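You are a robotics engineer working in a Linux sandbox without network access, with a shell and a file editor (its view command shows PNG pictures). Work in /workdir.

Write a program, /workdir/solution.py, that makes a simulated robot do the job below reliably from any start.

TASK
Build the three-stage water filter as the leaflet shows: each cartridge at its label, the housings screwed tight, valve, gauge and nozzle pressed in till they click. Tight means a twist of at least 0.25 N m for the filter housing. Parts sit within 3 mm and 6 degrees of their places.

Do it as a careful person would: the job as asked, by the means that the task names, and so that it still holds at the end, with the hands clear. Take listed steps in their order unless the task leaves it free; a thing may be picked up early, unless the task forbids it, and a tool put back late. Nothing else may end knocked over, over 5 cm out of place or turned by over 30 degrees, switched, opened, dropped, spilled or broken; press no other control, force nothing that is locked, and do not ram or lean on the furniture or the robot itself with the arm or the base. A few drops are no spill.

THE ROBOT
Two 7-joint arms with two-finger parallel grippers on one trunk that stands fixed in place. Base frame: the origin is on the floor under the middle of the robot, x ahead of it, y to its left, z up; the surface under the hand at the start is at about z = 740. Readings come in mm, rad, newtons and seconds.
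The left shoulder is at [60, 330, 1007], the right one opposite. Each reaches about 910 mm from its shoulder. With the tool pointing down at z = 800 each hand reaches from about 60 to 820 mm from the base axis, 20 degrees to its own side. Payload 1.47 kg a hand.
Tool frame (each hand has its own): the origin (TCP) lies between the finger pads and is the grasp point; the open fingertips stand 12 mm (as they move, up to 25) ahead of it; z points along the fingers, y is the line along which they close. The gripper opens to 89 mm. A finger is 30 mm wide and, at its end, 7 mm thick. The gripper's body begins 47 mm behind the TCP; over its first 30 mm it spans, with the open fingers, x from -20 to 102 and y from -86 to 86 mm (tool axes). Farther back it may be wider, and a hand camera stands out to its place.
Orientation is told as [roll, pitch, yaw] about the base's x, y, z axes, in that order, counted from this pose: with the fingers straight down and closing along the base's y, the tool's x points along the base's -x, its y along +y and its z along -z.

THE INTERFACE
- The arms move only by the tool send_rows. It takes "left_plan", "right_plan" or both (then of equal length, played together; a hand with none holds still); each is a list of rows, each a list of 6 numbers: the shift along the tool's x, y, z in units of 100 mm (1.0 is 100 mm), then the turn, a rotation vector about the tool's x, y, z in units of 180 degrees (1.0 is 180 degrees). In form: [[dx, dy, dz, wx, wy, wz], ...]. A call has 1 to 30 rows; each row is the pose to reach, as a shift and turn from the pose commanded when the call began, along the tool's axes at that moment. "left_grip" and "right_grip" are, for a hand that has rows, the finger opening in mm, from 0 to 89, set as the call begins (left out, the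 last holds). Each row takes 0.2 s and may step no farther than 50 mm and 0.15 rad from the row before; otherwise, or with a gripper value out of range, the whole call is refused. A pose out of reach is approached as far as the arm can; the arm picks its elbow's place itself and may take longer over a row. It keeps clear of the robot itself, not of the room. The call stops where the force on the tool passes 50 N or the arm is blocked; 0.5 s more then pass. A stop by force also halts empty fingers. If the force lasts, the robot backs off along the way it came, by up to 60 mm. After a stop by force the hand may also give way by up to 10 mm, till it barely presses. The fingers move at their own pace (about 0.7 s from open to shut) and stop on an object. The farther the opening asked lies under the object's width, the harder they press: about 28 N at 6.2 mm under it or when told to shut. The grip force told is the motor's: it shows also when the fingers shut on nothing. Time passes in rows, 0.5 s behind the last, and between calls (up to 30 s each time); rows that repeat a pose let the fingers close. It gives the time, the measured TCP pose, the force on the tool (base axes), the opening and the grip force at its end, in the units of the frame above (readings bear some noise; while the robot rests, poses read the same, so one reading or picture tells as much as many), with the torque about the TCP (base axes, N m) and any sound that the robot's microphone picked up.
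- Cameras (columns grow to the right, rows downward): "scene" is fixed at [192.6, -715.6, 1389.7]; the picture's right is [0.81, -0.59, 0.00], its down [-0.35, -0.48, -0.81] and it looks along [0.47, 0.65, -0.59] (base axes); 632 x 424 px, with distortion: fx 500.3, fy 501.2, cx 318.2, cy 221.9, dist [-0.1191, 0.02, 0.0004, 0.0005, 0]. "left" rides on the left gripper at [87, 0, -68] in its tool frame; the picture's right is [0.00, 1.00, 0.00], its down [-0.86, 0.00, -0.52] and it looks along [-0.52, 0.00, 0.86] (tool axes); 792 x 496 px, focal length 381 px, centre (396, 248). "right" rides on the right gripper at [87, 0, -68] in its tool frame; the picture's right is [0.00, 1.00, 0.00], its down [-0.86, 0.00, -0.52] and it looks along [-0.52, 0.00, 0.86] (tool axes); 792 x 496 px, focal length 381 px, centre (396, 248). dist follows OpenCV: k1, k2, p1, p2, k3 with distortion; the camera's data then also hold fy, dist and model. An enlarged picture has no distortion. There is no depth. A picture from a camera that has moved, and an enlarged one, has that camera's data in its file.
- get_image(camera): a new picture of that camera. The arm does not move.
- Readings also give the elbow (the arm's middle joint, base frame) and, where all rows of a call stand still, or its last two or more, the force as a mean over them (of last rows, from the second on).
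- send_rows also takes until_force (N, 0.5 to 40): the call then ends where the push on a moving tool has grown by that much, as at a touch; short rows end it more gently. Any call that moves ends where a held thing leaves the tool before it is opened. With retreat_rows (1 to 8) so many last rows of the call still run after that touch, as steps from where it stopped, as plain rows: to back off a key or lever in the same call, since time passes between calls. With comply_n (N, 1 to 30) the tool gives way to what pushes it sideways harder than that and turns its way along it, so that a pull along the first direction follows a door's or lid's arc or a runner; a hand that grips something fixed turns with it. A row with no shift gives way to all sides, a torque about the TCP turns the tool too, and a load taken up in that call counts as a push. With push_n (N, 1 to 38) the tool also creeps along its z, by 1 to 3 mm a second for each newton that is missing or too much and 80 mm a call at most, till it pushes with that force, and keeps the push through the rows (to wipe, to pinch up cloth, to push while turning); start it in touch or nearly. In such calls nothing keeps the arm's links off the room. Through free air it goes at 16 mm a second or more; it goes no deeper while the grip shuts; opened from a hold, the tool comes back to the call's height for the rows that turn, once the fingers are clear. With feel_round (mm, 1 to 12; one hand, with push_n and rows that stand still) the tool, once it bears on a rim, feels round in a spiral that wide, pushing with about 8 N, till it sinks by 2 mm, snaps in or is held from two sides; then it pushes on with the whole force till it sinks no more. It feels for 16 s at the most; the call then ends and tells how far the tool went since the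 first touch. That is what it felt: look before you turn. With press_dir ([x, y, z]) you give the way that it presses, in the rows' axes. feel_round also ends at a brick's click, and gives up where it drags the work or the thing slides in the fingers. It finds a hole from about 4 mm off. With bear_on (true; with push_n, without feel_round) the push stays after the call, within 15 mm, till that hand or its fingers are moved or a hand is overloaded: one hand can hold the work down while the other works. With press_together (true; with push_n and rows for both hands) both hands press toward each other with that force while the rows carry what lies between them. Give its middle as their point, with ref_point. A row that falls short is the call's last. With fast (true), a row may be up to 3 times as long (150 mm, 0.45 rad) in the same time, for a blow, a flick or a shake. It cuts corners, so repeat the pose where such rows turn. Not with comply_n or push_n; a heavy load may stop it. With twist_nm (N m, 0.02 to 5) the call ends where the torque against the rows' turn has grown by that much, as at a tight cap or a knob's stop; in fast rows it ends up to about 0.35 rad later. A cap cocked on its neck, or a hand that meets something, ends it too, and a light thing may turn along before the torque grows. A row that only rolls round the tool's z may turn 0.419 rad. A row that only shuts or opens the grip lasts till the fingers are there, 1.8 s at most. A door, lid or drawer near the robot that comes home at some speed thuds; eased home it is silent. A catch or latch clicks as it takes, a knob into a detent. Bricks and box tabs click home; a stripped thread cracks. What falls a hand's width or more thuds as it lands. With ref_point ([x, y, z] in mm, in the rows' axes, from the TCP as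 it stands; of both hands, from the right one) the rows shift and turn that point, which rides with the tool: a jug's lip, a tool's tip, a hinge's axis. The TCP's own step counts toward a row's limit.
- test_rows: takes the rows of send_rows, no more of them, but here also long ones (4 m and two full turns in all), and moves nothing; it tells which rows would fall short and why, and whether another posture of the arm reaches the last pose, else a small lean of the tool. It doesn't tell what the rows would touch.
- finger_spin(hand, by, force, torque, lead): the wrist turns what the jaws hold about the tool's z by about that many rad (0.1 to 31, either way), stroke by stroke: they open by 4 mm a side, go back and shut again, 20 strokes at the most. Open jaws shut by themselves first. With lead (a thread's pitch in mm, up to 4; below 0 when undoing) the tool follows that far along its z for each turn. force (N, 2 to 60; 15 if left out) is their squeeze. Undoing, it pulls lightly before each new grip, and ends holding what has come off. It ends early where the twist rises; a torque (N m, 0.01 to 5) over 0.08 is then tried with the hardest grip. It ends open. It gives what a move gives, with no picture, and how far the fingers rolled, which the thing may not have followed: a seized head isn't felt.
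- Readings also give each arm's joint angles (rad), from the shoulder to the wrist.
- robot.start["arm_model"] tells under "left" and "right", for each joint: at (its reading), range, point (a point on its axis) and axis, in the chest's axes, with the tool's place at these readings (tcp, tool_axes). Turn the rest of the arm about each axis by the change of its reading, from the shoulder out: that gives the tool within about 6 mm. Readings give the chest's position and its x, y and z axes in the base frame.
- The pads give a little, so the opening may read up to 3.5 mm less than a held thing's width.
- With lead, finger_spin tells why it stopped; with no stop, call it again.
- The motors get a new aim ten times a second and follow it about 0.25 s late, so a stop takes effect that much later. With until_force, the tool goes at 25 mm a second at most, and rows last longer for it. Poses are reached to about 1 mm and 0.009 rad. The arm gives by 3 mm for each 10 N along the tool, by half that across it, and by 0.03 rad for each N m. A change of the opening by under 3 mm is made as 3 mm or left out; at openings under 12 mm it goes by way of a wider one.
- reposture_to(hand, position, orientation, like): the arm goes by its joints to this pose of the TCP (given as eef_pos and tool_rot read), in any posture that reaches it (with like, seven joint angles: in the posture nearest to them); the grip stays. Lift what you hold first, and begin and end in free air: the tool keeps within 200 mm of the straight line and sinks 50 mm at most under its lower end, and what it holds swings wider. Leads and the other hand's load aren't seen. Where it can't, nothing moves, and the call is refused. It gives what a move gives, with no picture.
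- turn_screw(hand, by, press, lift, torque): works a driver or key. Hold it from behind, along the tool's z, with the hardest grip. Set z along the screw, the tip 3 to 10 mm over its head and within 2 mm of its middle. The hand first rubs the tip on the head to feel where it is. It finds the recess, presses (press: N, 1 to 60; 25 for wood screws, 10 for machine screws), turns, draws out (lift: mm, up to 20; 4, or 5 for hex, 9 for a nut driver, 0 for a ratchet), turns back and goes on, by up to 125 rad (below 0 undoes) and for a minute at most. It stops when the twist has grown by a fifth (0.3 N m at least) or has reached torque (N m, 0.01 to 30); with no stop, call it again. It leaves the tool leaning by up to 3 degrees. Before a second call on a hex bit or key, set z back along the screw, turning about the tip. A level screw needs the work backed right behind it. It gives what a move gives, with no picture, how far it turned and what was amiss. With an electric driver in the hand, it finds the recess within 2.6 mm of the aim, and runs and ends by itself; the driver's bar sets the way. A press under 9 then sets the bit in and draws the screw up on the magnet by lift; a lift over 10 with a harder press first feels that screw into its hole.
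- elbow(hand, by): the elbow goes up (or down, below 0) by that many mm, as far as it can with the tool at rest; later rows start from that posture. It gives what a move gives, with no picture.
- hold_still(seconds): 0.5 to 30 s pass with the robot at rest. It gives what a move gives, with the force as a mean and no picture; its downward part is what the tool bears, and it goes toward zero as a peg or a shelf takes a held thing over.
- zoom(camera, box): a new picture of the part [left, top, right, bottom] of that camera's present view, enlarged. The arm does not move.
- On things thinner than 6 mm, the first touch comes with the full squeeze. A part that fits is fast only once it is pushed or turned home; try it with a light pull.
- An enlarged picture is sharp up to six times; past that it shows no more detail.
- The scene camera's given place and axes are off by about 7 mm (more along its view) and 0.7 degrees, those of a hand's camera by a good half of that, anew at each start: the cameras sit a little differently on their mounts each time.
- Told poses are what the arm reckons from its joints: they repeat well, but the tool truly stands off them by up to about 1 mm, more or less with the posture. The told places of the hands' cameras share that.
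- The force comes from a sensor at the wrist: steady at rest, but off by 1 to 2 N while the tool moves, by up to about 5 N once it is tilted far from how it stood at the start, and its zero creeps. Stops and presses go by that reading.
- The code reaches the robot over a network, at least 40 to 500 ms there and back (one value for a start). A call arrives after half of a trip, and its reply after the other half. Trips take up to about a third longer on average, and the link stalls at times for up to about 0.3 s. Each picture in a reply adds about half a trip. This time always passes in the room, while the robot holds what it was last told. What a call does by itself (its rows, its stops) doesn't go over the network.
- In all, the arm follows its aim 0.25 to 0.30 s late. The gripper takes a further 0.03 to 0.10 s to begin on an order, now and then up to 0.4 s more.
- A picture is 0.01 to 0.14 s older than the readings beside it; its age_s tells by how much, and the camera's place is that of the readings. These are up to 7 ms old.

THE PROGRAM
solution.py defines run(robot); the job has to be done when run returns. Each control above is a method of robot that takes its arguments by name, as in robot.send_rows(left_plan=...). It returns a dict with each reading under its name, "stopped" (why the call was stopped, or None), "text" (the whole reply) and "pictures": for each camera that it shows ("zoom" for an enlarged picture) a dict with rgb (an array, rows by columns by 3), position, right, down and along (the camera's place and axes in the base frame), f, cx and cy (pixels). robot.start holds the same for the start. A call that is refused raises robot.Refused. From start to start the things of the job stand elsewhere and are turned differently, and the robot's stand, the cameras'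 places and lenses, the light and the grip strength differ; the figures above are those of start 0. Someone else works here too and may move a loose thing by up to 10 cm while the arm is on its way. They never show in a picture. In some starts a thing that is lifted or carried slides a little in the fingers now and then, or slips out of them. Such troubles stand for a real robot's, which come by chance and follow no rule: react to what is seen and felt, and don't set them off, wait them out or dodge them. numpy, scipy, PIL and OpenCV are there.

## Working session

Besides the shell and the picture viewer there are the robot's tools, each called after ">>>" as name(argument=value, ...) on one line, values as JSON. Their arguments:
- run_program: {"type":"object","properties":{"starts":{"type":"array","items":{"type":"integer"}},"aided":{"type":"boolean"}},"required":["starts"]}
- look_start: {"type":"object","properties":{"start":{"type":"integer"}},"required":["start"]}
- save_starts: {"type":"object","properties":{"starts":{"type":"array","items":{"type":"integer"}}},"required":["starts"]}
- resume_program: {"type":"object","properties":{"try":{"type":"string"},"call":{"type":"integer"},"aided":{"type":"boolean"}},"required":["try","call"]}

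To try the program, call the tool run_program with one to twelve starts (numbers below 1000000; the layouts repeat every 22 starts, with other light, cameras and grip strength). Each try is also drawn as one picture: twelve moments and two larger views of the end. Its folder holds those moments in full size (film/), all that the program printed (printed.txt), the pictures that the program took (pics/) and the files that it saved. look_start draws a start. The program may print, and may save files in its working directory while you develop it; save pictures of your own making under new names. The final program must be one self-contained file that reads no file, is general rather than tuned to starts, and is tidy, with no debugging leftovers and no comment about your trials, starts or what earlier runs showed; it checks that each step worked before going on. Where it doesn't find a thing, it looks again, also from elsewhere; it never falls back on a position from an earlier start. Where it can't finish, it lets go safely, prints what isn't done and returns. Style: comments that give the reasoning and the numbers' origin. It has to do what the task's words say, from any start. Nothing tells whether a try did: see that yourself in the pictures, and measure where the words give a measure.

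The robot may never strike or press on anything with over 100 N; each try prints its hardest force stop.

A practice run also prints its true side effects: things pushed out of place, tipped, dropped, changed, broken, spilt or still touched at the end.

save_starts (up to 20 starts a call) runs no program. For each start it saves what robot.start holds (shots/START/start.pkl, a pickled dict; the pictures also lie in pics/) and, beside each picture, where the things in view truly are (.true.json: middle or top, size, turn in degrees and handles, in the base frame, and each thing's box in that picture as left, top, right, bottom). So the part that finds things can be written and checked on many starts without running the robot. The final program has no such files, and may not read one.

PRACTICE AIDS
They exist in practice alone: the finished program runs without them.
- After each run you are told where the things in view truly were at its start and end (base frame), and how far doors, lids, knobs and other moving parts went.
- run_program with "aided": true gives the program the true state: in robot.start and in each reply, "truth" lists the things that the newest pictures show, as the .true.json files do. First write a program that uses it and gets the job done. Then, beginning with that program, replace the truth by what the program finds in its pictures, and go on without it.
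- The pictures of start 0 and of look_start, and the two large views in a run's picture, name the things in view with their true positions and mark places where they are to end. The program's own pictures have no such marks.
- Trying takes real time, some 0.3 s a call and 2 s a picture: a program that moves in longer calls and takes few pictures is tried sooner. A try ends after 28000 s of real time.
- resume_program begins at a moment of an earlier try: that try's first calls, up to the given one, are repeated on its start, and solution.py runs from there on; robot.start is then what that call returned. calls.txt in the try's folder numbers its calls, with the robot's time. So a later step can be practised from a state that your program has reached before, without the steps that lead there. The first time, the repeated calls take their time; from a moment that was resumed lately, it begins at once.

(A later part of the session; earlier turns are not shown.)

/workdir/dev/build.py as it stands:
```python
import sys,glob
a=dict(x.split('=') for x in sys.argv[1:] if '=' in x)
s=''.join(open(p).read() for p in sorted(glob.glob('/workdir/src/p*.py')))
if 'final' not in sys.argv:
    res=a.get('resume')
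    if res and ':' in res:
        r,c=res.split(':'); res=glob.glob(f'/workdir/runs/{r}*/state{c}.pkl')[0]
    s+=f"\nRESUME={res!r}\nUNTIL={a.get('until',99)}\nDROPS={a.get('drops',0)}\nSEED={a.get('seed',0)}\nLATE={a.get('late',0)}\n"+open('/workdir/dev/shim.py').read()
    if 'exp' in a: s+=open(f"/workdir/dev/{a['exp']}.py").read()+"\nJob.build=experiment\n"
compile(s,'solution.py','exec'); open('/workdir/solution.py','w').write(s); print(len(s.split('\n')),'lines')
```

View /workdir/v/a.png

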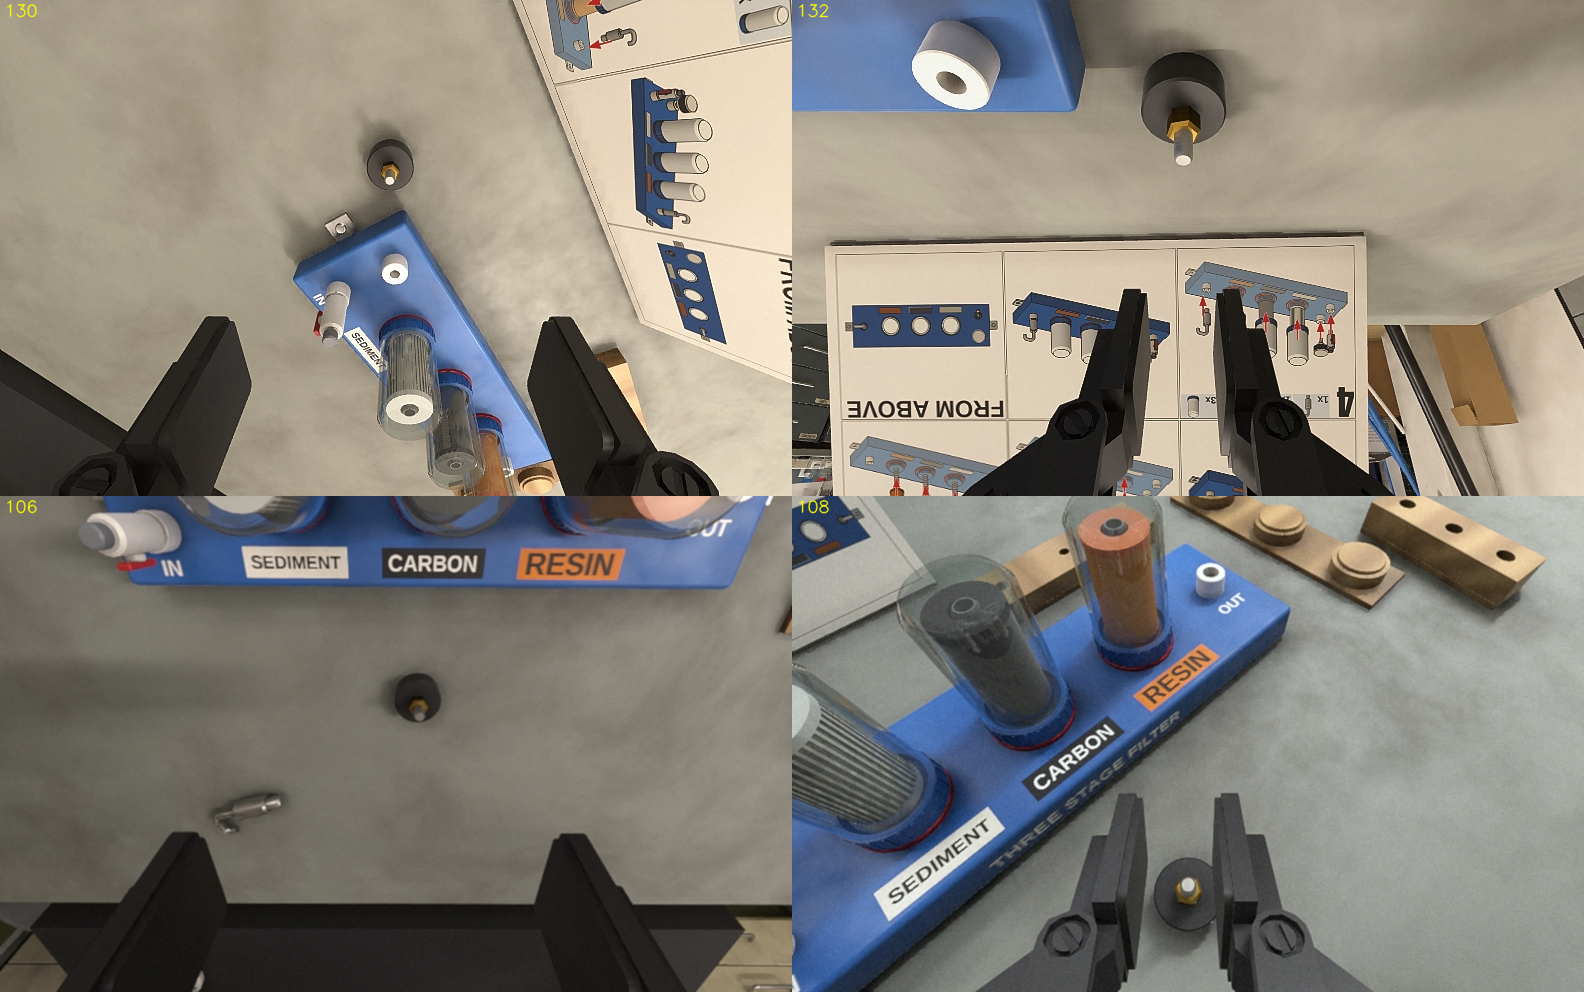

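```bash
cd /workdir; ls; wc -l src/*.py; head -c 600 solution.py; ls runs 2>/dev/null | tail -5; ls -d */ 
```

```text
data
dev
pics
runs
shots
solution.py
src
src_051
src_054
src_057
src_061
start0
v
   235 src/p1_geom.py
   248 src/p2_models.py
    95 src/p3_kin.py
   425 src/p4_vision.py
   188 src/p5_arm.py
   398 src/p6_plan.py
   957 src/p7_job.py
  2546 total
"""Builds the three-stage water filter in the order of its leaflet: seal rings, core tubes, cartridges,
housings, and then valve, gauge and nozzle.

The hands' cameras find all things by matching models of their shapes with the pictures. Each part is
gripped so that it can be stood upright, is measured in the fingers, and is lowered by feel. Housings
are turned till they are tight, fittings are pressed till they click. Each step is checked by sight or
touch; after a slip, or when a thing has been moved, the robot looks again and does the step anew.
"""

import collections
import contextlib
imp063_start2995
063_start2997
063_start2998
063_start2999
063_start3000
data/
dev/
pics/
runs/
shots/
src/
src_051/
src_054/
src_057/
src_061/
start0/
v/
```

```bash
cd /workdir; python3 dev/build.py; tail -n 5 solution.py; df -h /workdir | tail -1
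```

```text
2679 lines
    try: _run(r)
    except KeyboardInterrupt: pass
    except Exception: print(traceback.format_exc())
    finally:
        print(f'END calls {Dev.calls} t {Dev.t:.0f} cpu {time.process_time():.0f} pics {len(Dev.pics)}'); sys.stdout = out; flush(); pickle.dump(Dev.pics, open('pics.pkl', 'wb'))
/dev/vda        252G   11G   71G  14% /
```

>>> run_program(starts=[3003,3005,3008,3010,3011,3012])

```text
start 3003: the program ran to its end; ended at 1795 s after 740 calls; force stops 0; side effects: none; picture: runs/064_start3003/film.png
truly, at the start (base frame, mm): seal ring middle [559.0, -380.0, 760.0], turned -89.0 degrees; core tube middle [561.0, -466.0, 790.0], turned -112.0 degrees; sediment cartridge middle [658.0, 199.0, 776.0], turned 28.0 degrees; seal ring middle [649.0, -379.0, 760.0], turned -89.0 degrees; core tube middle [608.0, -485.0, 790.0], turned -112.0 degrees; carbon cartridge middle [755.0, 186.0, 776.0], turned -1.0 degrees; seal ring middle [739.0, -378.0, 760.0], turned -89.0 degrees; core tube middle [654.0, -503.0, 790.0], turned -112.0 degrees; resin cartridge middle [575.0, 164.0, 776.0], turned -83.0 degrees; filter housing middle [594.0, 320.0, 767.0], turned 34.0 degrees; filter housing middle [725.0, 400.0, 767.0], turned -23.0 degrees; filter housing middle [752.0, 299.0, 787.0], turned -68.0 degrees; inlet valve middle [856.0, -137.0, 748.0], turned -89.0 degrees; pressure gauge middle [820.0, -207.0, 762.0], turned 10.0 degrees; outlet nozzle middle [876.0, -274.0, 747.0], turned 151.0 degrees; tube block middle [608.0, -485.0, 755.0], turned -112.0 degrees
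truly, at the end (base frame, mm): seal ring middle [641.0, -80.0, 772.0], turned -87.0 degrees; sediment cartridge middle [640.0, 8.0, 820.0], turned 13.0 degrees; seal ring middle [640.0, 7.0, 772.0], turned 145.0 degrees; core tube middle [640.0, 8.0, 814.0], turned 161.0 degrees; carbon cartridge middle [639.0, -81.0, 820.0], turned -76.0 degrees; resin cartridge middle [640.0, -169.0, 820.0], turned 141.0 degrees; filter housing middle [640.0, -80.0, 821.0], turned 28.0 degrees; filter housing middle [640.0, -168.0, 821.0], turned 9.0 degrees; filter housing middle [640.0, 8.0, 821.0], turned 138.0 degrees; inlet valve middle [608.0, 88.0, 804.0], turned -90.0 degrees; pressure gauge middle [672.0, 88.0, 794.0], turned -90.0 degrees; outlet nozzle middle [640.0, -258.0, 813.0], turned -90.0 degrees
[105] Trying again, as the core tube seems not to be where it was.
[740] END calls 740 t 1795 cpu 171 pics 114

start 3005: the program ran to its end; ended at 3135 s after 787 calls; force stops 0; side effects: none; picture: runs/064_start3005/film.png
truly, at the start (base frame, mm): seal ring middle [530.0, -218.0, 760.0], turned -83.0 degrees; core tube middle [523.0, -326.0, 790.0], turned -98.0 degrees; sediment cartridge middle [706.0, 375.0, 776.0], turned 60.0 degrees; seal ring middle [620.0, -207.0, 760.0], turned -83.0 degrees; core tube middle [572.0, -332.0, 790.0], turned -98.0 degrees; carbon cartridge middle [745.0, 246.0, 776.0], turned -4.0 degrees; seal ring middle [709.0, -196.0, 760.0], turned -83.0 degrees; core tube middle [622.0, -339.0, 790.0], turned -98.0 degrees; resin cartridge middle [588.0, 289.0, 776.0], turned -78.0 degrees; filter housing middle [564.0, 441.0, 767.0], turned 160.0 degrees; filter housing middle [672.0, 485.0, 767.0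], turned -154.0 degrees; filter housing middle [768.0, 504.0, 767.0], turned 50.0 degrees; inlet valve middle [736.0, 39.0, 749.0], turned 5.0 degrees; pressure gauge middle [723.0, -55.0, 762.0], turned -41.0 degrees; outlet nozzle middle [888.0, -46.0, 747.0], turned 42.0 degrees; tube block middle [572.0, -332.0, 755.0], turned -98.0 degrees
truly, at the end (base frame, mm): seal ring middle [639.0, 157.0, 772.0], turned -5.0 degrees; core tube middle [640.0, 158.0, 814.0], turned 135.0 degrees; sediment cartridge middle [640.0, 158.0, 820.0], turned -30.0 degrees; seal ring middle [639.0, 70.0, 772.0], turned -74.0 degrees; core tube middle [640.0, -18.0, 814.0], turned 102.0 degrees; carbon cartridge middle [640.0, 69.0, 820.0], turned 26.0 degrees; core tube middle [640.0, 70.0, 814.0], turned 150.0 degrees; resin cartridge middle [640.0, -19.0, 820.0], turned 45.0 degrees; filter housing middle [640.0, 158.0, 821.0], turned -127.0 degrees; filter housing middle [640.0, 70.0, 821.0], turned 58.0 degrees; filter housing middle [639.0, -19.0, 821.0], turned -173.0 degrees; inlet valve middle [438.0, 160.0, 748.0], turned 153.0 degrees; pressure gauge middle [427.0, -7.0, 758.0], turned -60.0 degrees; outlet nozzle middle [360.0, -138.0, 747.0], turned -16.0 degrees
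[477] Trying again, as the fingers met something on their way.
[494] Trying again, as the fingers met something on their way.
[525] Trying again, as the housing does not come tight.
[552] Trying again, as the housing does not come tight.
[578] Trying again, as the housing does not come tight.
[605] Trying again, as the housing does not come tight.
[631] Trying again, as the housing does not come tight.
[660] Trying again, as the housing does not come tight.
[691] Trying again, as the housing does not come tight.
[722] Trying again, as the housing does not come tight.
[753] Trying again, as the housing does not come tight.
[784] Trying again, as the housing does not come tight.
[784] Giving up: 12 attempts have failed. Not fitted: filter housing, inlet valve, pressure gauge, outlet nozzle.
[787] END calls 787 t 3135 cpu 317 pics 112

start 3008: the program ran to its end; ended at 1982 s after 782 calls; force stops 0; side effects: none; picture: runs/064_start3008/film.png
truly, at the start (base frame, mm): seal ring middle [570.0, -299.0, 760.0], turned -91.0 degrees; core tube middle [558.0, -411.0, 790.0], turned -120.0 degrees; sediment cartridge middle [698.0, 251.0, 776.0], turned 28.0 degrees; seal ring middle [660.0, -300.0, 760.0], turned -91.0 degrees; core tube middle [602.0, -436.0, 790.0], turned -120.0 degrees; carbon cartridge middle [775.0, 192.0, 776.0], turned 85.0 degrees; seal ring middle [750.0, -301.0, 760.0], turned -91.0 degrees; core tube middle [645.0, -462.0, 790.0], turned -120.0 degrees; resin cartridge middle [466.0, 157.0, 776.0], turned 127.0 degrees; filter housing middle [520.0, 338.0, 767.0], turned 129.0 degrees; filter housing middle [520.0, 458.0, 767.0], turned -44.0 degrees; filter housing middle [665.0, 363.0, 767.0], turned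 176.0 degrees; inlet valve middle [757.0, -24.0, 748.0], turned 69.0 degrees; pressure gauge middle [778.0, -157.0, 770.0], turned -89.0 degrees; outlet nozzle middle [740.0, -170.0, 747.0], turned -15.0 degrees; seal holder middle [660.0, -300.0, 750.0], turned -91.0 degrees
truly, at the end (base frame, mm): seal ring middle [641.0, -30.0, 772.0], turned -128.0 degrees; sediment cartridge middle [641.0, 58.0, 820.0], turned 14.0 degrees; seal ring middle [640.0, 58.0, 772.0], turned -101.0 degrees; carbon cartridge middle [640.0, -30.0, 820.0], turned 10.0 degrees; seal ring middle [640.0, -118.0, 772.0], turned -22.0 degrees; core tube middle [640.0, 58.0, 814.0], turned 135.0 degrees; resin cartridge middle [641.0, -118.0, 820.0], turned 112.0 degrees; filter housing middle [640.0, 58.0, 821.0], turned 58.0 degrees; filter housing middle [640.0, -118.0, 821.0], turned -28.0 degrees; filter housing middle [640.0, -30.0, 821.0], turned 43.0 degrees; inlet valve middle [608.0, 138.0, 804.0], turned -90.0 degrees; pressure gauge middle [672.0, 138.0, 794.0], turned -91.0 degrees; outlet nozzle middle [640.0, -208.0, 813.0], turned -91.0 degrees
[428] Trying again, as the filter housing left the fingers.
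[782] END calls 782 t 1981 cpu 265 pics 115

start 3010: the program ran to its end; ended at 2006 s after 814 calls; force stops 0; side effects: none; picture: runs/064_start3010/film.png
truly, at the start (base frame, mm): seal ring middle [604.0, -201.0, 760.0], turned -103.0 degrees; core tube middle [707.0, -361.0, 790.0], turned -75.0 degrees; sediment cartridge middle [694.0, 343.0, 776.0], turned -8.0 degrees; seal ring middle [692.0, -221.0, 760.0], turned -103.0 degrees; core tube middle [755.0, -348.0, 790.0], turned -75.0 degrees; carbon cartridge middle [767.0, 244.0, 776.0], turned -63.0 degrees; seal ring middle [780.0, -240.0, 760.0], turned -103.0 degrees; core tube middle [804.0, -334.0, 790.0], turned -75.0 degrees; resin cartridge middle [450.0, 204.0, 776.0], turned 16.0 degrees; filter housing middle [446.0, 369.0, 767.0], turned 74.0 degrees; filter housing middle [638.0, 448.0, 767.0], turned 29.0 degrees; filter housing middle [749.0, 481.0, 767.0], turned 95.0 degrees; inlet valve middle [724.0, -40.0, 748.0], turned -17.0 degrees; pressure gauge middle [854.0, -2.0, 762.0], turned -24.0 degrees; outlet nozzle middle [777.0, -120.0, 789.0], turned -90.0 degrees
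truly, at the end (base frame, mm): sediment cartridge middle [641.0, 158.0, 820.0], turned 83.0 degrees; seal ring middle [640.0, 70.0, 772.0], turned -142.0 degrees; carbon cartridge middle [639.0, 70.0, 820.0], turned -15.0 degrees; seal ring middle [639.0, 158.0, 772.0], turned -71.0 degrees; core tube middle [640.0, 158.0, 814.0], turned -30.0 degrees; resin cartridge middle [641.0, -19.0, 820.0], turned -11.0 degrees; filter housing middle [640.0, -18.0, 821.0], turned 48.0 degrees; filter housing middle [640.0, 158.0, 821.0], turned -174.0 degrees; filter housing middle [640.0, 70.0, 821.0], turned 58.0 degrees; inlet valve middle [608.0, 238.0, 804.0], turned -90.0 degrees; pressure gauge middle [672.0, 238.0, 794.0], turned -91.0 degrees; outlet nozzle middle [640.0, -109.0, 813.0], turned -90.0 degrees
[66] Trying again, as the outlet nozzle seems not to be where it was.
[88] Trying again, as the fingers did not close on the seal ring.
[376] Trying again, as the filter housing left the fingers.
[814] END calls 814 t 2006 cpu 255 pics 128

start 3011: the program ran to its end; ended at 2052 s after 889 calls; force stops 0; side effects: none; picture: runs/064_start3011/film.png
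truly, at the start (base frame, mm): seal ring middle [570.0, -320.0, 760.0], turned -90.0 degrees; core tube middle [476.0, -402.0, 790.0], turned -110.0 degrees; sediment cartridge middle [776.0, 251.0, 776.0], turned 173.0 degrees; seal ring middle [660.0, -320.0, 760.0], turned -90.0 degrees; core tube middle [523.0, -420.0, 790.0], turned -110.0 degrees; carbon cartridge middle [707.0, 311.0, 776.0], turned 81.0 degrees; seal ring middle [750.0, -320.0, 760.0], turned -90.0 degrees; core tube middle [570.0, -437.0, 790.0], turned -110.0 degrees; resin cartridge middle [424.0, 158.0, 776.0], turned -135.0 degrees; filter housing middle [503.0, 420.0, 767.0], turned 91.0 degrees; filter housing middle [629.0, 442.0, 767.0], turned 18.0 degrees; filter housing middle [763.0, 434.0, 767.0], turned 54.0 degrees; inlet valve middle [753.0, -10.0, 748.0], turned -103.0 degrees; pressure gauge middle [837.0, -142.0, 762.0], turned 156.0 degrees; outlet nozzle middle [771.0, -251.0, 747.0], turned 66.0 degrees; tube block middle [523.0, -420.0, 755.0], turned -110.0 degrees
truly, at the end (base frame, mm): seal ring middle [639.0, 58.0, 772.0], turned -86.0 degrees; sediment cartridge middle [640.0, 59.0, 820.0], turned 142.0 degrees; carbon cartridge middle [640.0, -29.0, 820.0], turned 46.0 degrees; seal ring middle [640.0, -119.0, 772.0], turned 37.0 degrees; core tube middle [640.0, -118.0, 814.0], turned -135.0 degrees; resin cartridge middle [640.0, -118.0, 820.0], turned -180.0 degrees; filter housing middle [640.0, -30.0, 821.0], turned 43.0 degrees; filter housing middle [640.0, 58.0, 821.0], turned -17.0 degrees; filter housing middle [640.0, -118.0, 821.0], turned 32.0 degrees; inlet valve middle [608.0, 138.0, 804.0], turned -90.0 degrees; pressure gauge middle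 [672.0, 138.0, 794.0], turned -91.0 degrees; outlet nozzle middle [640.0, -208.0, 813.0], turned -90.0 degrees
[601] Trying again, as the pressure gauge left the fingers.
[889] END calls 889 t 2051 cpu 340 pics 128

start 3012: the program ran to its end; ended at 1850 s after 724 calls; force stops 1, the hardest at 50 N; side effects: none; picture: runs/064_start3012/film.png
truly, at the start (base frame, mm): seal ring middle [492.0, -217.0, 760.0], turned -91.0 degrees; core tube middle [661.0, -331.0, 790.0], turned -94.0 degrees; sediment cartridge middle [752.0, 259.0, 776.0], turned -34.0 degrees; seal ring middle [582.0, -219.0, 760.0], turned -91.0 degrees; core tube middle [710.0, -335.0, 790.0], turned -94.0 degrees; carbon cartridge middle [749.0, 354.0, 776.0], turned -75.0 degrees; seal ring middle [672.0, -221.0, 760.0], turned -91.0 degrees; core tube middle [760.0, -338.0, 790.0], turned -94.0 degrees; resin cartridge middle [416.0, 293.0, 776.0], turned -132.0 degrees; filter housing middle [605.0, 591.0, 767.0], turned -168.0 degrees; filter housing middle [654.0, 428.0, 767.0], turned -52.0 degrees; filter housing middle [728.0, 539.0, 767.0], turned -168.0 degrees; inlet valve middle [739.0, 147.0, 748.0], turned 14.0 degrees; pressure gauge middle [864.0, 61.0, 762.0], turned 163.0 degrees; outlet nozzle middle [735.0, -95.0, 747.0], turned -20.0 degrees; seal holder middle [582.0, -219.0, 750.0], turned -91.0 degrees
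truly, at the end (base frame, mm): seal ring middle [639.0, 157.0, 772.0], turned -29.0 degrees; core tube middle [640.0, 158.0, 814.0], turned -150.0 degrees; sediment cartridge middle [640.0, 158.0, 820.0], turned 117.0 degrees; seal ring middle [640.0, 69.0, 772.0], turned 131.0 degrees; carbon cartridge middle [640.0, 70.0, 820.0], turned -105.0 degrees; resin cartridge middle [640.0, -18.0, 820.0], turned -12.0 degrees; filter housing middle [640.0, 70.0, 821.0], turned 57.0 degrees; filter housing middle [640.0, -18.0, 821.0], turned 37.0 degrees; filter housing middle [640.0, 158.0, 821.0], turned -107.0 degrees; inlet valve middle [608.0, 238.0, 804.0], turned -91.0 degrees; pressure gauge middle [672.0, 238.0, 794.0], turned -90.0 degrees; outlet nozzle middle [640.0, -108.0, 813.0], turned -91.0 degrees
[724] END calls 724 t 1850 cpu 228 pics 112
```

```bash
cd /workdir; cat dev/lg.sh; dev/lg.sh 064_start3005 395 560 | cut -c1-260
```

```text
#!/bin/bash
# lg.sh run from to : compact log between call numbers
awk -v a=$2 -v b=$3 '{ if (match($0,/# [0-9]+ /)) n=substr($0,RSTART+2,RLENGTH-3)+0; if (n>=a && n<=b) print }' /workdir/runs/$1*/log.txt | sed -E "s/stopped in row [0-9]+ \((left|right) hand\): the force on the tool changed.*/TOUCH/; s/; the commanded pose.*//; s/'until_force'/u/; s/'(left|right)_grip'/g/; s/ +/ /g; s/ Tz -?0\.0[0-4]? / /" | grep -v -E "${4:-repo|pictures_from}" | cut -c1-260
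 # 395 939s L send 16 {u: 5} [640.9 157.6 878.8] F [-0.6 0.3 -0.1] w 68.4 
 # 396 1008s L fing {'by': 22, 'force': 20, 'torque': 0.45, 'lead': 3} [640.6 158.3 872. ] F [-0.6 -0.3 0.1] w 67.1 the twist at the wrist rose to the torque asked for ['fingers rolled: 15.568', 'strokes: 8']
 # 397 1008s L send 1 {g: 68.0} [640.6 158.3 872. ] F [-0.6 -0.1 0.1] w 67.1 
 # 398 1011s L send 7 [640.4 158.5 941.9] F [-0.4 -0.1 -0.1] w 67.1 
 > feel_in_place filter housing filter housing
 > set_fingers_on filter housing
 # 399 1012s L send 1 {g: 0.0} [640.4 158.5 942.1] F [-0.6 0. -0.3] w 0.0 
 # 400 1014s L send 2 [641.4 158.3 945.9] F [-0.1 -0.2 -0.1] w 0.0 
 # 401 1020s L send 30 {u: 3} [641.3 158. 909.4] F [-0.2 -0.1 -0.1] w 0.0 
 # 402 1024s L send 20 {u: 3} [641.6 158.1 892.6] F [-0.7 0. 0.8] w 0.0 TOUCH
 # 403 1025s L send 7 {u: 3} [641.6 158. 892.6] F [-0.6 0.1 0.8] w 0.0 TOUCH
 < set_fingers_on 34.3
 # 404 1027s L send 3 [640.9 158.1 962.2] F [-0.7 0.1 -0.5] w 0.0 
== 10 filter housing call 404 t 1027 cpu 278
> take filter housing
 > come_to filter housing
 # 405 1033s L send 1 {g: 65.75} [641.1 158.3 962.5] F [-0.5 0.1 -0.2] w 65.1 
 # 407 1038s L send 3 [669.1 466.3 842.1] F [ 0. 0.4 -1.2] w 65.1 
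 # 408 picture 62 left come_to
 < come_to left lean 50/40 cost 0.5 w 52 s 0 o 66 back 0/0 
 # 409 1039s L send 1 [668.3 464.9 842. ] F [ 0. 0.8 -1.2] w 65.1 
 # 410 1046s L send 28 {u: 5} [668.8 465.2 772.2] F [ 0. 0.8 -0.9] w 65.1 
 # 411 1047s L send 1 {g: 39.75} [668.6 465.3 772.3] F [ 0.1 0.3 -0.3] w 53.7 
 # 412 1048s L send 1 {g: 0.0} [668.4 465.3 772.3] F [ 0.4 0.6 -0.5] w 53.7 
 # 413 1050s L send 10 {u: 14} [668.2 464.7 801.5] F [ 0.1 0.8 -2. ] w 53.7 
> insert filter housing
 # 414 1052s L send 5 [668.6 464.7 906.3] F [ 0. 0.6 -1.9] w 53.7 
 # 417 picture 63 left aim
 > measure_load
 < measure_load [641.2 68.6 882.2] share 0.60 
 > mouth filter housing
 < mouth [ -0.7 -0.3 117.9]
 # 418 1060s L send 1 [638.2 67.8 939. ] F [-0.2 0.7 -1.7] Tz -0.05 w 53.7 
 # 419 1061s L send 1 [638.8 66.3 940.1] F [-0.1 0.4 -1.7] w 53.7 
 > lower
 # 420 1065s L send 16 {u: 3.5} [638.8 66.1 920.7] F [-0.3 0.7 -1.6] Tz -0.06 w 53.7 
 # 421 1072s L send 30 {u: 3.5} [638.5 66.3 885.2] F [-0.2 0.7 -1.7] Tz -0.05 w 53.7 
 # 422 1079s L send 30 {u: 3.5} [637.9 66. 850. ] F [-0.8 0.8 -1.1] Tz -0.09 w 53.7 TOUCH
 # 423 1080s L send 5 {u: 3.5} [637.9 66. 850. ] F [-0.6 0.9 -0.7] Tz -0.08 w 53.7 TOUCH
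 # 424 1081s L send 1 [637.9 66. 850. ] F [-0.5 0.9 -0.9] Tz -0.09 w 53.7 
 # 425 1082s L send 1 {g: 68.7} [638. 66. 850.] F [-0.4 0.9 -1. ] Tz -0.07 w 68.9 
 # 426 1084s L send 7 [637.9 66. 920.9] F [ 0.1 1.1 -0.9] Tz -0.05 w 68.9 
 # 427 picture 64 left insert
 > seen_at filter housing
 < seen_at merit 0.47 
> tighten filter housing
 # 428 1086s L send 1 {g: 68.0} [638. 66.2 920.6] F [ 0. 1. -0.8] Tz -0.06 w 68.9 
 # 431 1093s L send 16 {u: 5} [640.7 69.7 878.8] F [-0.8 0.5 -0.4] w 68.9 
 # 432 1162s L fing {'by': 22, 'force': 20, 'torque': 0.45, 'lead': 3} [641. 70.1 872.9] F [-0.4 0.5 -0.5] w 66.9 the twist at the wrist rose to the torque asked for ['fingers rolled: 15.551', 'strokes: 8']
 # 433 1162s L send 1 {g: 68.0} [641. 70.1 872.9] F [-0.5 0.5 -0.4] w 66.9 
 # 434 1164s L send 7 [641.1 70.2 943.8] F [-0.5 0.2 -0.5] w 66.9 
 > feel_in_place filter housing filter housing
 > set_fingers_on filter housing
 # 435 1166s L send 1 {g: 0.0} [641.2 70.3 943.5] F [-0.5 0.3 -0.4] w 0.0 
 # 437 1176s L send 30 {u: 3} [641. 70. 908.8] F [-0.6 0.4 -0.4] w 0.0 
 # 438 1179s L send 20 {u: 3} [641.2 70. 892.8] F [-0.4 0.3 0. ] w 0.0 TOUCH
 # 439 1181s L send 7 {u: 3} [641.3 70. 892.8] F [-0.2 0.7 0.3] w 0.0 TOUCH
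 < set_fingers_on 34.5
 # 440 1182s L send 3 [640.6 70.2 962.8] F [-0.4 0.5 -0.3] w 0.0 
== 11 filter housing call 440 t 1182 cpu 286
> take filter housing
 > come_to filter housing
 # 441 1185s L send 1 {g: 65.72} [640.6 70.2 962.6] F [-0.3 0.3 -0.4] w 66.0 
 # 443 1190s L send 3 [763.7 521.6 845.3] F [-0.6 0.1 -0.4] Tz 0.05 w 66.0 
 # 444 picture 65 left come_to
 < come_to left lean 32/60 cost 1.5 w 52 s 0 o 66 back 0/0 
 # 445 1192s L send 1 [764. 523.5 845.4] F [-0.5 0. -0.1] Tz 0.05 w 66.0 
 # 446 1198s L send 28 {u: 5} [763.9 522.4 776. ] F [-0.6 0.2 -0.4] Tz 0.06 w 66.0 
 # 447 1199s L send 1 {g: 39.72} [764. 522.5 776.1] F [-0.3 0.3 0. ] w 52.4 
 # 448 1200s L send 1 {g: 0.0} [763.9 522.4 776.1] F [-0.4 0.1 0.2] Tz 0.06 w 52.4 
 # 449 1203s L send 10 {u: 14} [764. 522.7 805.8] F [-0.6 0.6 -1.3] w 52.4 
> insert filter housing
 # 450 1204s L send 5 [763.9 522.2 910. ] F [-0.1 0.1 -1.2] w 52.4 
 # 453 picture 66 left aim
 > measure_load
 < measure_load [640.4 -19. 881. ] share 0.37 
 > mouth filter housing
 < mouth [ -0.5 -0. 118. ]
 # 454 1214s L send 1 [635.8 -24.6 939.5] F [ 0.2 0.8 -2.1] w 51.7 
 # 455 1214s L send 1 [634.5 -24.1 939.3] F [ 0.1 0.8 -2. ] Tz -0.06 w 51.7 
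 > lower
 # 456 1218s L send 16 {u: 3.5} [635.2 -24.2 927.8] F [ 0.2 0.8 -0.8] w 51.7 TOUCH
 # 457 1219s L send 7 {u: 3.5} [635.3 -24.2 927.8] F [ 0.2 0.8 -0.6] w 51.7 TOUCH
 # 458 1237s L send 2 {'push_n': 5, 'feel_round': 4} [632.9 -28.7 925.1] F [0.1 1.9 2. ] w 51.3 ['the left tool went since the first touch: [-2.7, -4.3, -2.6]']
 # 459 1238s L send 1 [632.8 -29.1 925.2] F [0. 2.2 1.3] Tz -0.07 w 51.3 
 # 460 1239s L send 30 {u: 3.5} [631.6 -29.6 923.9] F [-0.1 0.8 -2. ] Tz -0.08 w 51.3 TOUCH
 # 461 1246s L send 30 {u: 3.5} [631.9 -29.6 888.8] F [ 0. 0.8 -1.9] Tz -0.06 w 51.3 
 # 462 1253s L send 30 {u: 3.5} [631.2 -29.7 852.8] F [-0.6 0.1 -1.9] Tz -0.06 w 51.3 
 # 463 1254s L send 6 {u: 3.5} [631.3 -30. 851.1] F [-0.3 0.5 -1.1] w 51.3 TOUCH
 # 464 1256s L send 6 {u: 3.5} [631.3 -30. 851. ] F [-0.2 0.8 -1. ] Tz -0.06 w 51.3 TOUCH
 # 465 1268s L send 2 {'push_n': 5, 'feel_round': 4} [631.6 -28.4 846.3] F [-0.5 0.5 -0.2] Tz -0.06 w 50.8 stopped in row 2 (left hand): it sank and bears again, or is held from two sides
 # 466 1269s L send 1 [631.5 -28.6 846.3] F [-0.3 0.9 -1. ] w 50.8 
 # 467 1270s L send 1 {g: 67.4} [631.5 -28.6 846.3] F [ 0.1 1. -1.4] Tz -0.07 w 67.5 
 # 468 1273s L send 7 [631.8 -28.4 916.8] F [ 0.3 0.9 -1.5] Tz -0.05 w 68.0 
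 # 469 picture 67 left insert
 > seen_at filter housing
 < seen_at merit 0.15 
> tighten filter housing
 # 470 1274s L send 1 [631.4 -28.1 931.3] F [ 0.4 1.1 -2. ] Tz -0.05 w 67.5 
 # 473 1279s R send 1 {g: 68.0} [ 250.4 -479.8 1129.8] F [-0.4 0.6 0.7] w 67.5 
 # 476 1289s R send 16 {u: 5} [641.2 -17.3 887.7] F [-1.2 0.5 1.9] w 67.5 TOUCH
 # 477 1290s R send 4 {u: 5} [641.4 -16.7 887.5] F [-1.4 0.9 3. ] w 68.0 TOUCH
Trying again, as the fingers met something on their way.
> recover
 # 478 1292s R send 1 {g: 82.0} [641.3 -18.3 885.4] F [-0.7 0.6 0.6] w 82.1 
 # 479 1293s R send 1 [641. -19. 899.5] F [-0.9 0.8 0.5] w 82.1 
 # 481 1297s R send 1 {g: 89.0} [ 591.8 -103.1 980.3] F [-0.7 0.8 0.3] w 88.9 
 > take_stock
 gone? seal holder False moved 2.0 
 < take_stock missing []
> tighten filter housing
 # 491 1312s R send 1 {g: 68.0} [591.5 70.3 980. ] F [-0.5 0.8 0.4] w 68.0 
 # 493 1318s R send 16 {u: 5} [641.6 -16.7 887.5] F [-1.2 1.3 2.1] w 68.0 TOUCH
 # 494 1320s R send 4 {u: 5} [641.2 -16.9 887.2] F [-1.6 1.5 2.8] w 68.0 TOUCH
Trying again, as the fingers met something on their way.
> recover
 # 495 1321s R send 1 {g: 82.0} [641.1 -18.1 885.9] F [-0.8 1.2 0.5] w 82.1 
 # 496 1322s R send 1 [641. -18.1 900.6] F [-0.7 0.9 0.3] w 82.1 
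 # 499 1330s R send 1 {g: 89.0} [ 591.2 -103.5 980. ] F [-0.5 1. 0.8] w 88.9 
 > take_stock
 < take_stock missing []
> tighten filter housing
 # 509 1346s R send 1 {g: 68.0} [591.3 69.7 980.6] F [-0.6 1.1 0.6] w 68.0 
 # 512 1355s R send 16 {u: 5} [642.6 -18.3 885.2] F [-0.7 0.9 0.4] w 68.0 TOUCH
 # 513 1356s R send 3 {u: 5} [641. -17.8 880.1] F [-0.5 1.2 0.4] w 68.0 
 # 514 1357s R send 1 [641.3 -18.2 879. ] F [-0.3 1.3 0.6] w 68.0 
 # 515 1418s R fing {'by': 22, 'force': 20, 'torque': 0.45, 'lead': 3} [639.9 -17.5 877.6] F [-0.3 0.8 0.6] w 66.0 ['fingers rolled: 17.104', 'strokes: 6']
 # 516 1479s R fing {'by': 22, 'force': 20, 'torque': 0.45, 'lead': 3} [640.3 -17.9 878.3] F [-0.1 0.8 0.6] w 66.0 ['fingers rolled: 15.708', 'strokes: 6']
 # 517 1480s R send 1 {g: 68.0} [640.3 -17.9 878.3] F [-0.1 0.7 0.6] w 69.3 
 # 518 1482s R send 7 [639.9 -17.9 948. ] F [0.3 1. 0.6] w 68.9 
 > feel_in_place filter housing filter housing
 > set_fingers_on filter housing
 # 519 1484s R send 1 {g: 0.0} [639.9 -17.9 948. ] F [0.2 1.1 0.7] w 0.0 
 # 522 1498s R send 30 {u: 3} [641. -17.9 908.9] F [-0.2 1. 0.5] w 0.0 
 # 523 1502s R send 20 {u: 3} [641.3 -17.9 892.3] F [-0.1 0.8 1.3] w 0.0 TOUCH
 # 524 1504s R send 6 {u: 3} [641.3 -17.9 892.3] F [0. 0.9 1.4] w 0.0 TOUCH
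 < set_fingers_on 34.0
 # 525 1505s R send 3 [640.7 -17.9 962.5] F [-0.2 0.7 0.7] w 0.0 
Trying again, as the housing does not come tight.
> recover
 # 526 1506s R send 1 {g: 14.0} [640.7 -18.7 962.4] F [-0.3 0.7 0.4] w 14.1 
 # 529 1514s R send 1 {g: 89.0} [ 590.7 -104.7 980. ] F [-0.4 0.8 0.4] w 88.9 
 > take_stock
 < take_stock missing []
> tighten filter housing
 # 539 1529s R send 1 {g: 68.0} [591.4 67.9 980. ] F [0. 0.9 0.6] w 67.5 
 # 542 1539s R send 16 {u: 5} [640.8 -17.6 871.9] F [0. 1. 0.5] w 67.5 
 # 543 1600s R fing {'by': 22, 'force': 20, 'torque': 0.45, 'lead': 3} [640.4 -17.2 870. ] F [0. 0.8 0.4] w 66.9 ['fingers rolled: 17.104', 'strokes: 6']
 # 544 1660s R fing {'by': 22, 'force': 20, 'torque': 0.45, 'lead': 3} [640.5 -17.3 868. ] F [-0.2 0.6 0.3] w 67.5 ['fingers rolled: 15.708', 'strokes: 6']
 # 545 1662s R send 1 {g: 68.0} [640.6 -17.3 867.9] F [-0.1 0.7 0.3] w 67.5 
 # 546 1664s R send 7 [640. -18.2 938.9] F [ 0. 0.7 -0.1] w 67.5 
 > feel_in_place filter housing filter housing
 > set_fingers_on filter housing
 # 547 1665s R send 1 {g: 0.0} [639.9 -18. 938.6] F [0.1 0.6 0.1] w 0.0 
 # 549 1675s R send 30 {u: 3} [641.4 -17.6 902.5] F [-0.2 0.8 0.1] w 0.0 
 # 550 1678s R send 20 {u: 3} [640.9 -17.2 892.2] F [-0.3 0.3 0.9] w 0.0 TOUCH
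 # 551 1679s R send 12 {u: 3} [641.2 -17. 892.1] F [-0.1 0.4 1.1] w 0.0 TOUCH
 < set_fingers_on 33.8
 # 552 1680s R send 3 [640.7 -18.3 961.8] F [0.4 0.6 0.3] w 0.0 
Trying again, as the housing does not come tight.
> recover
 # 553 1682s R send 1 {g: 14.0} [640.5 -17.6 962.1] F [0.1 0.6 0.1] w 14.1 
 # 555 1685s R send 1 {g: 89.0} [ 590.5 -104.5 980.1] F [-0.2 0.6 0.2] w 88.9 
```

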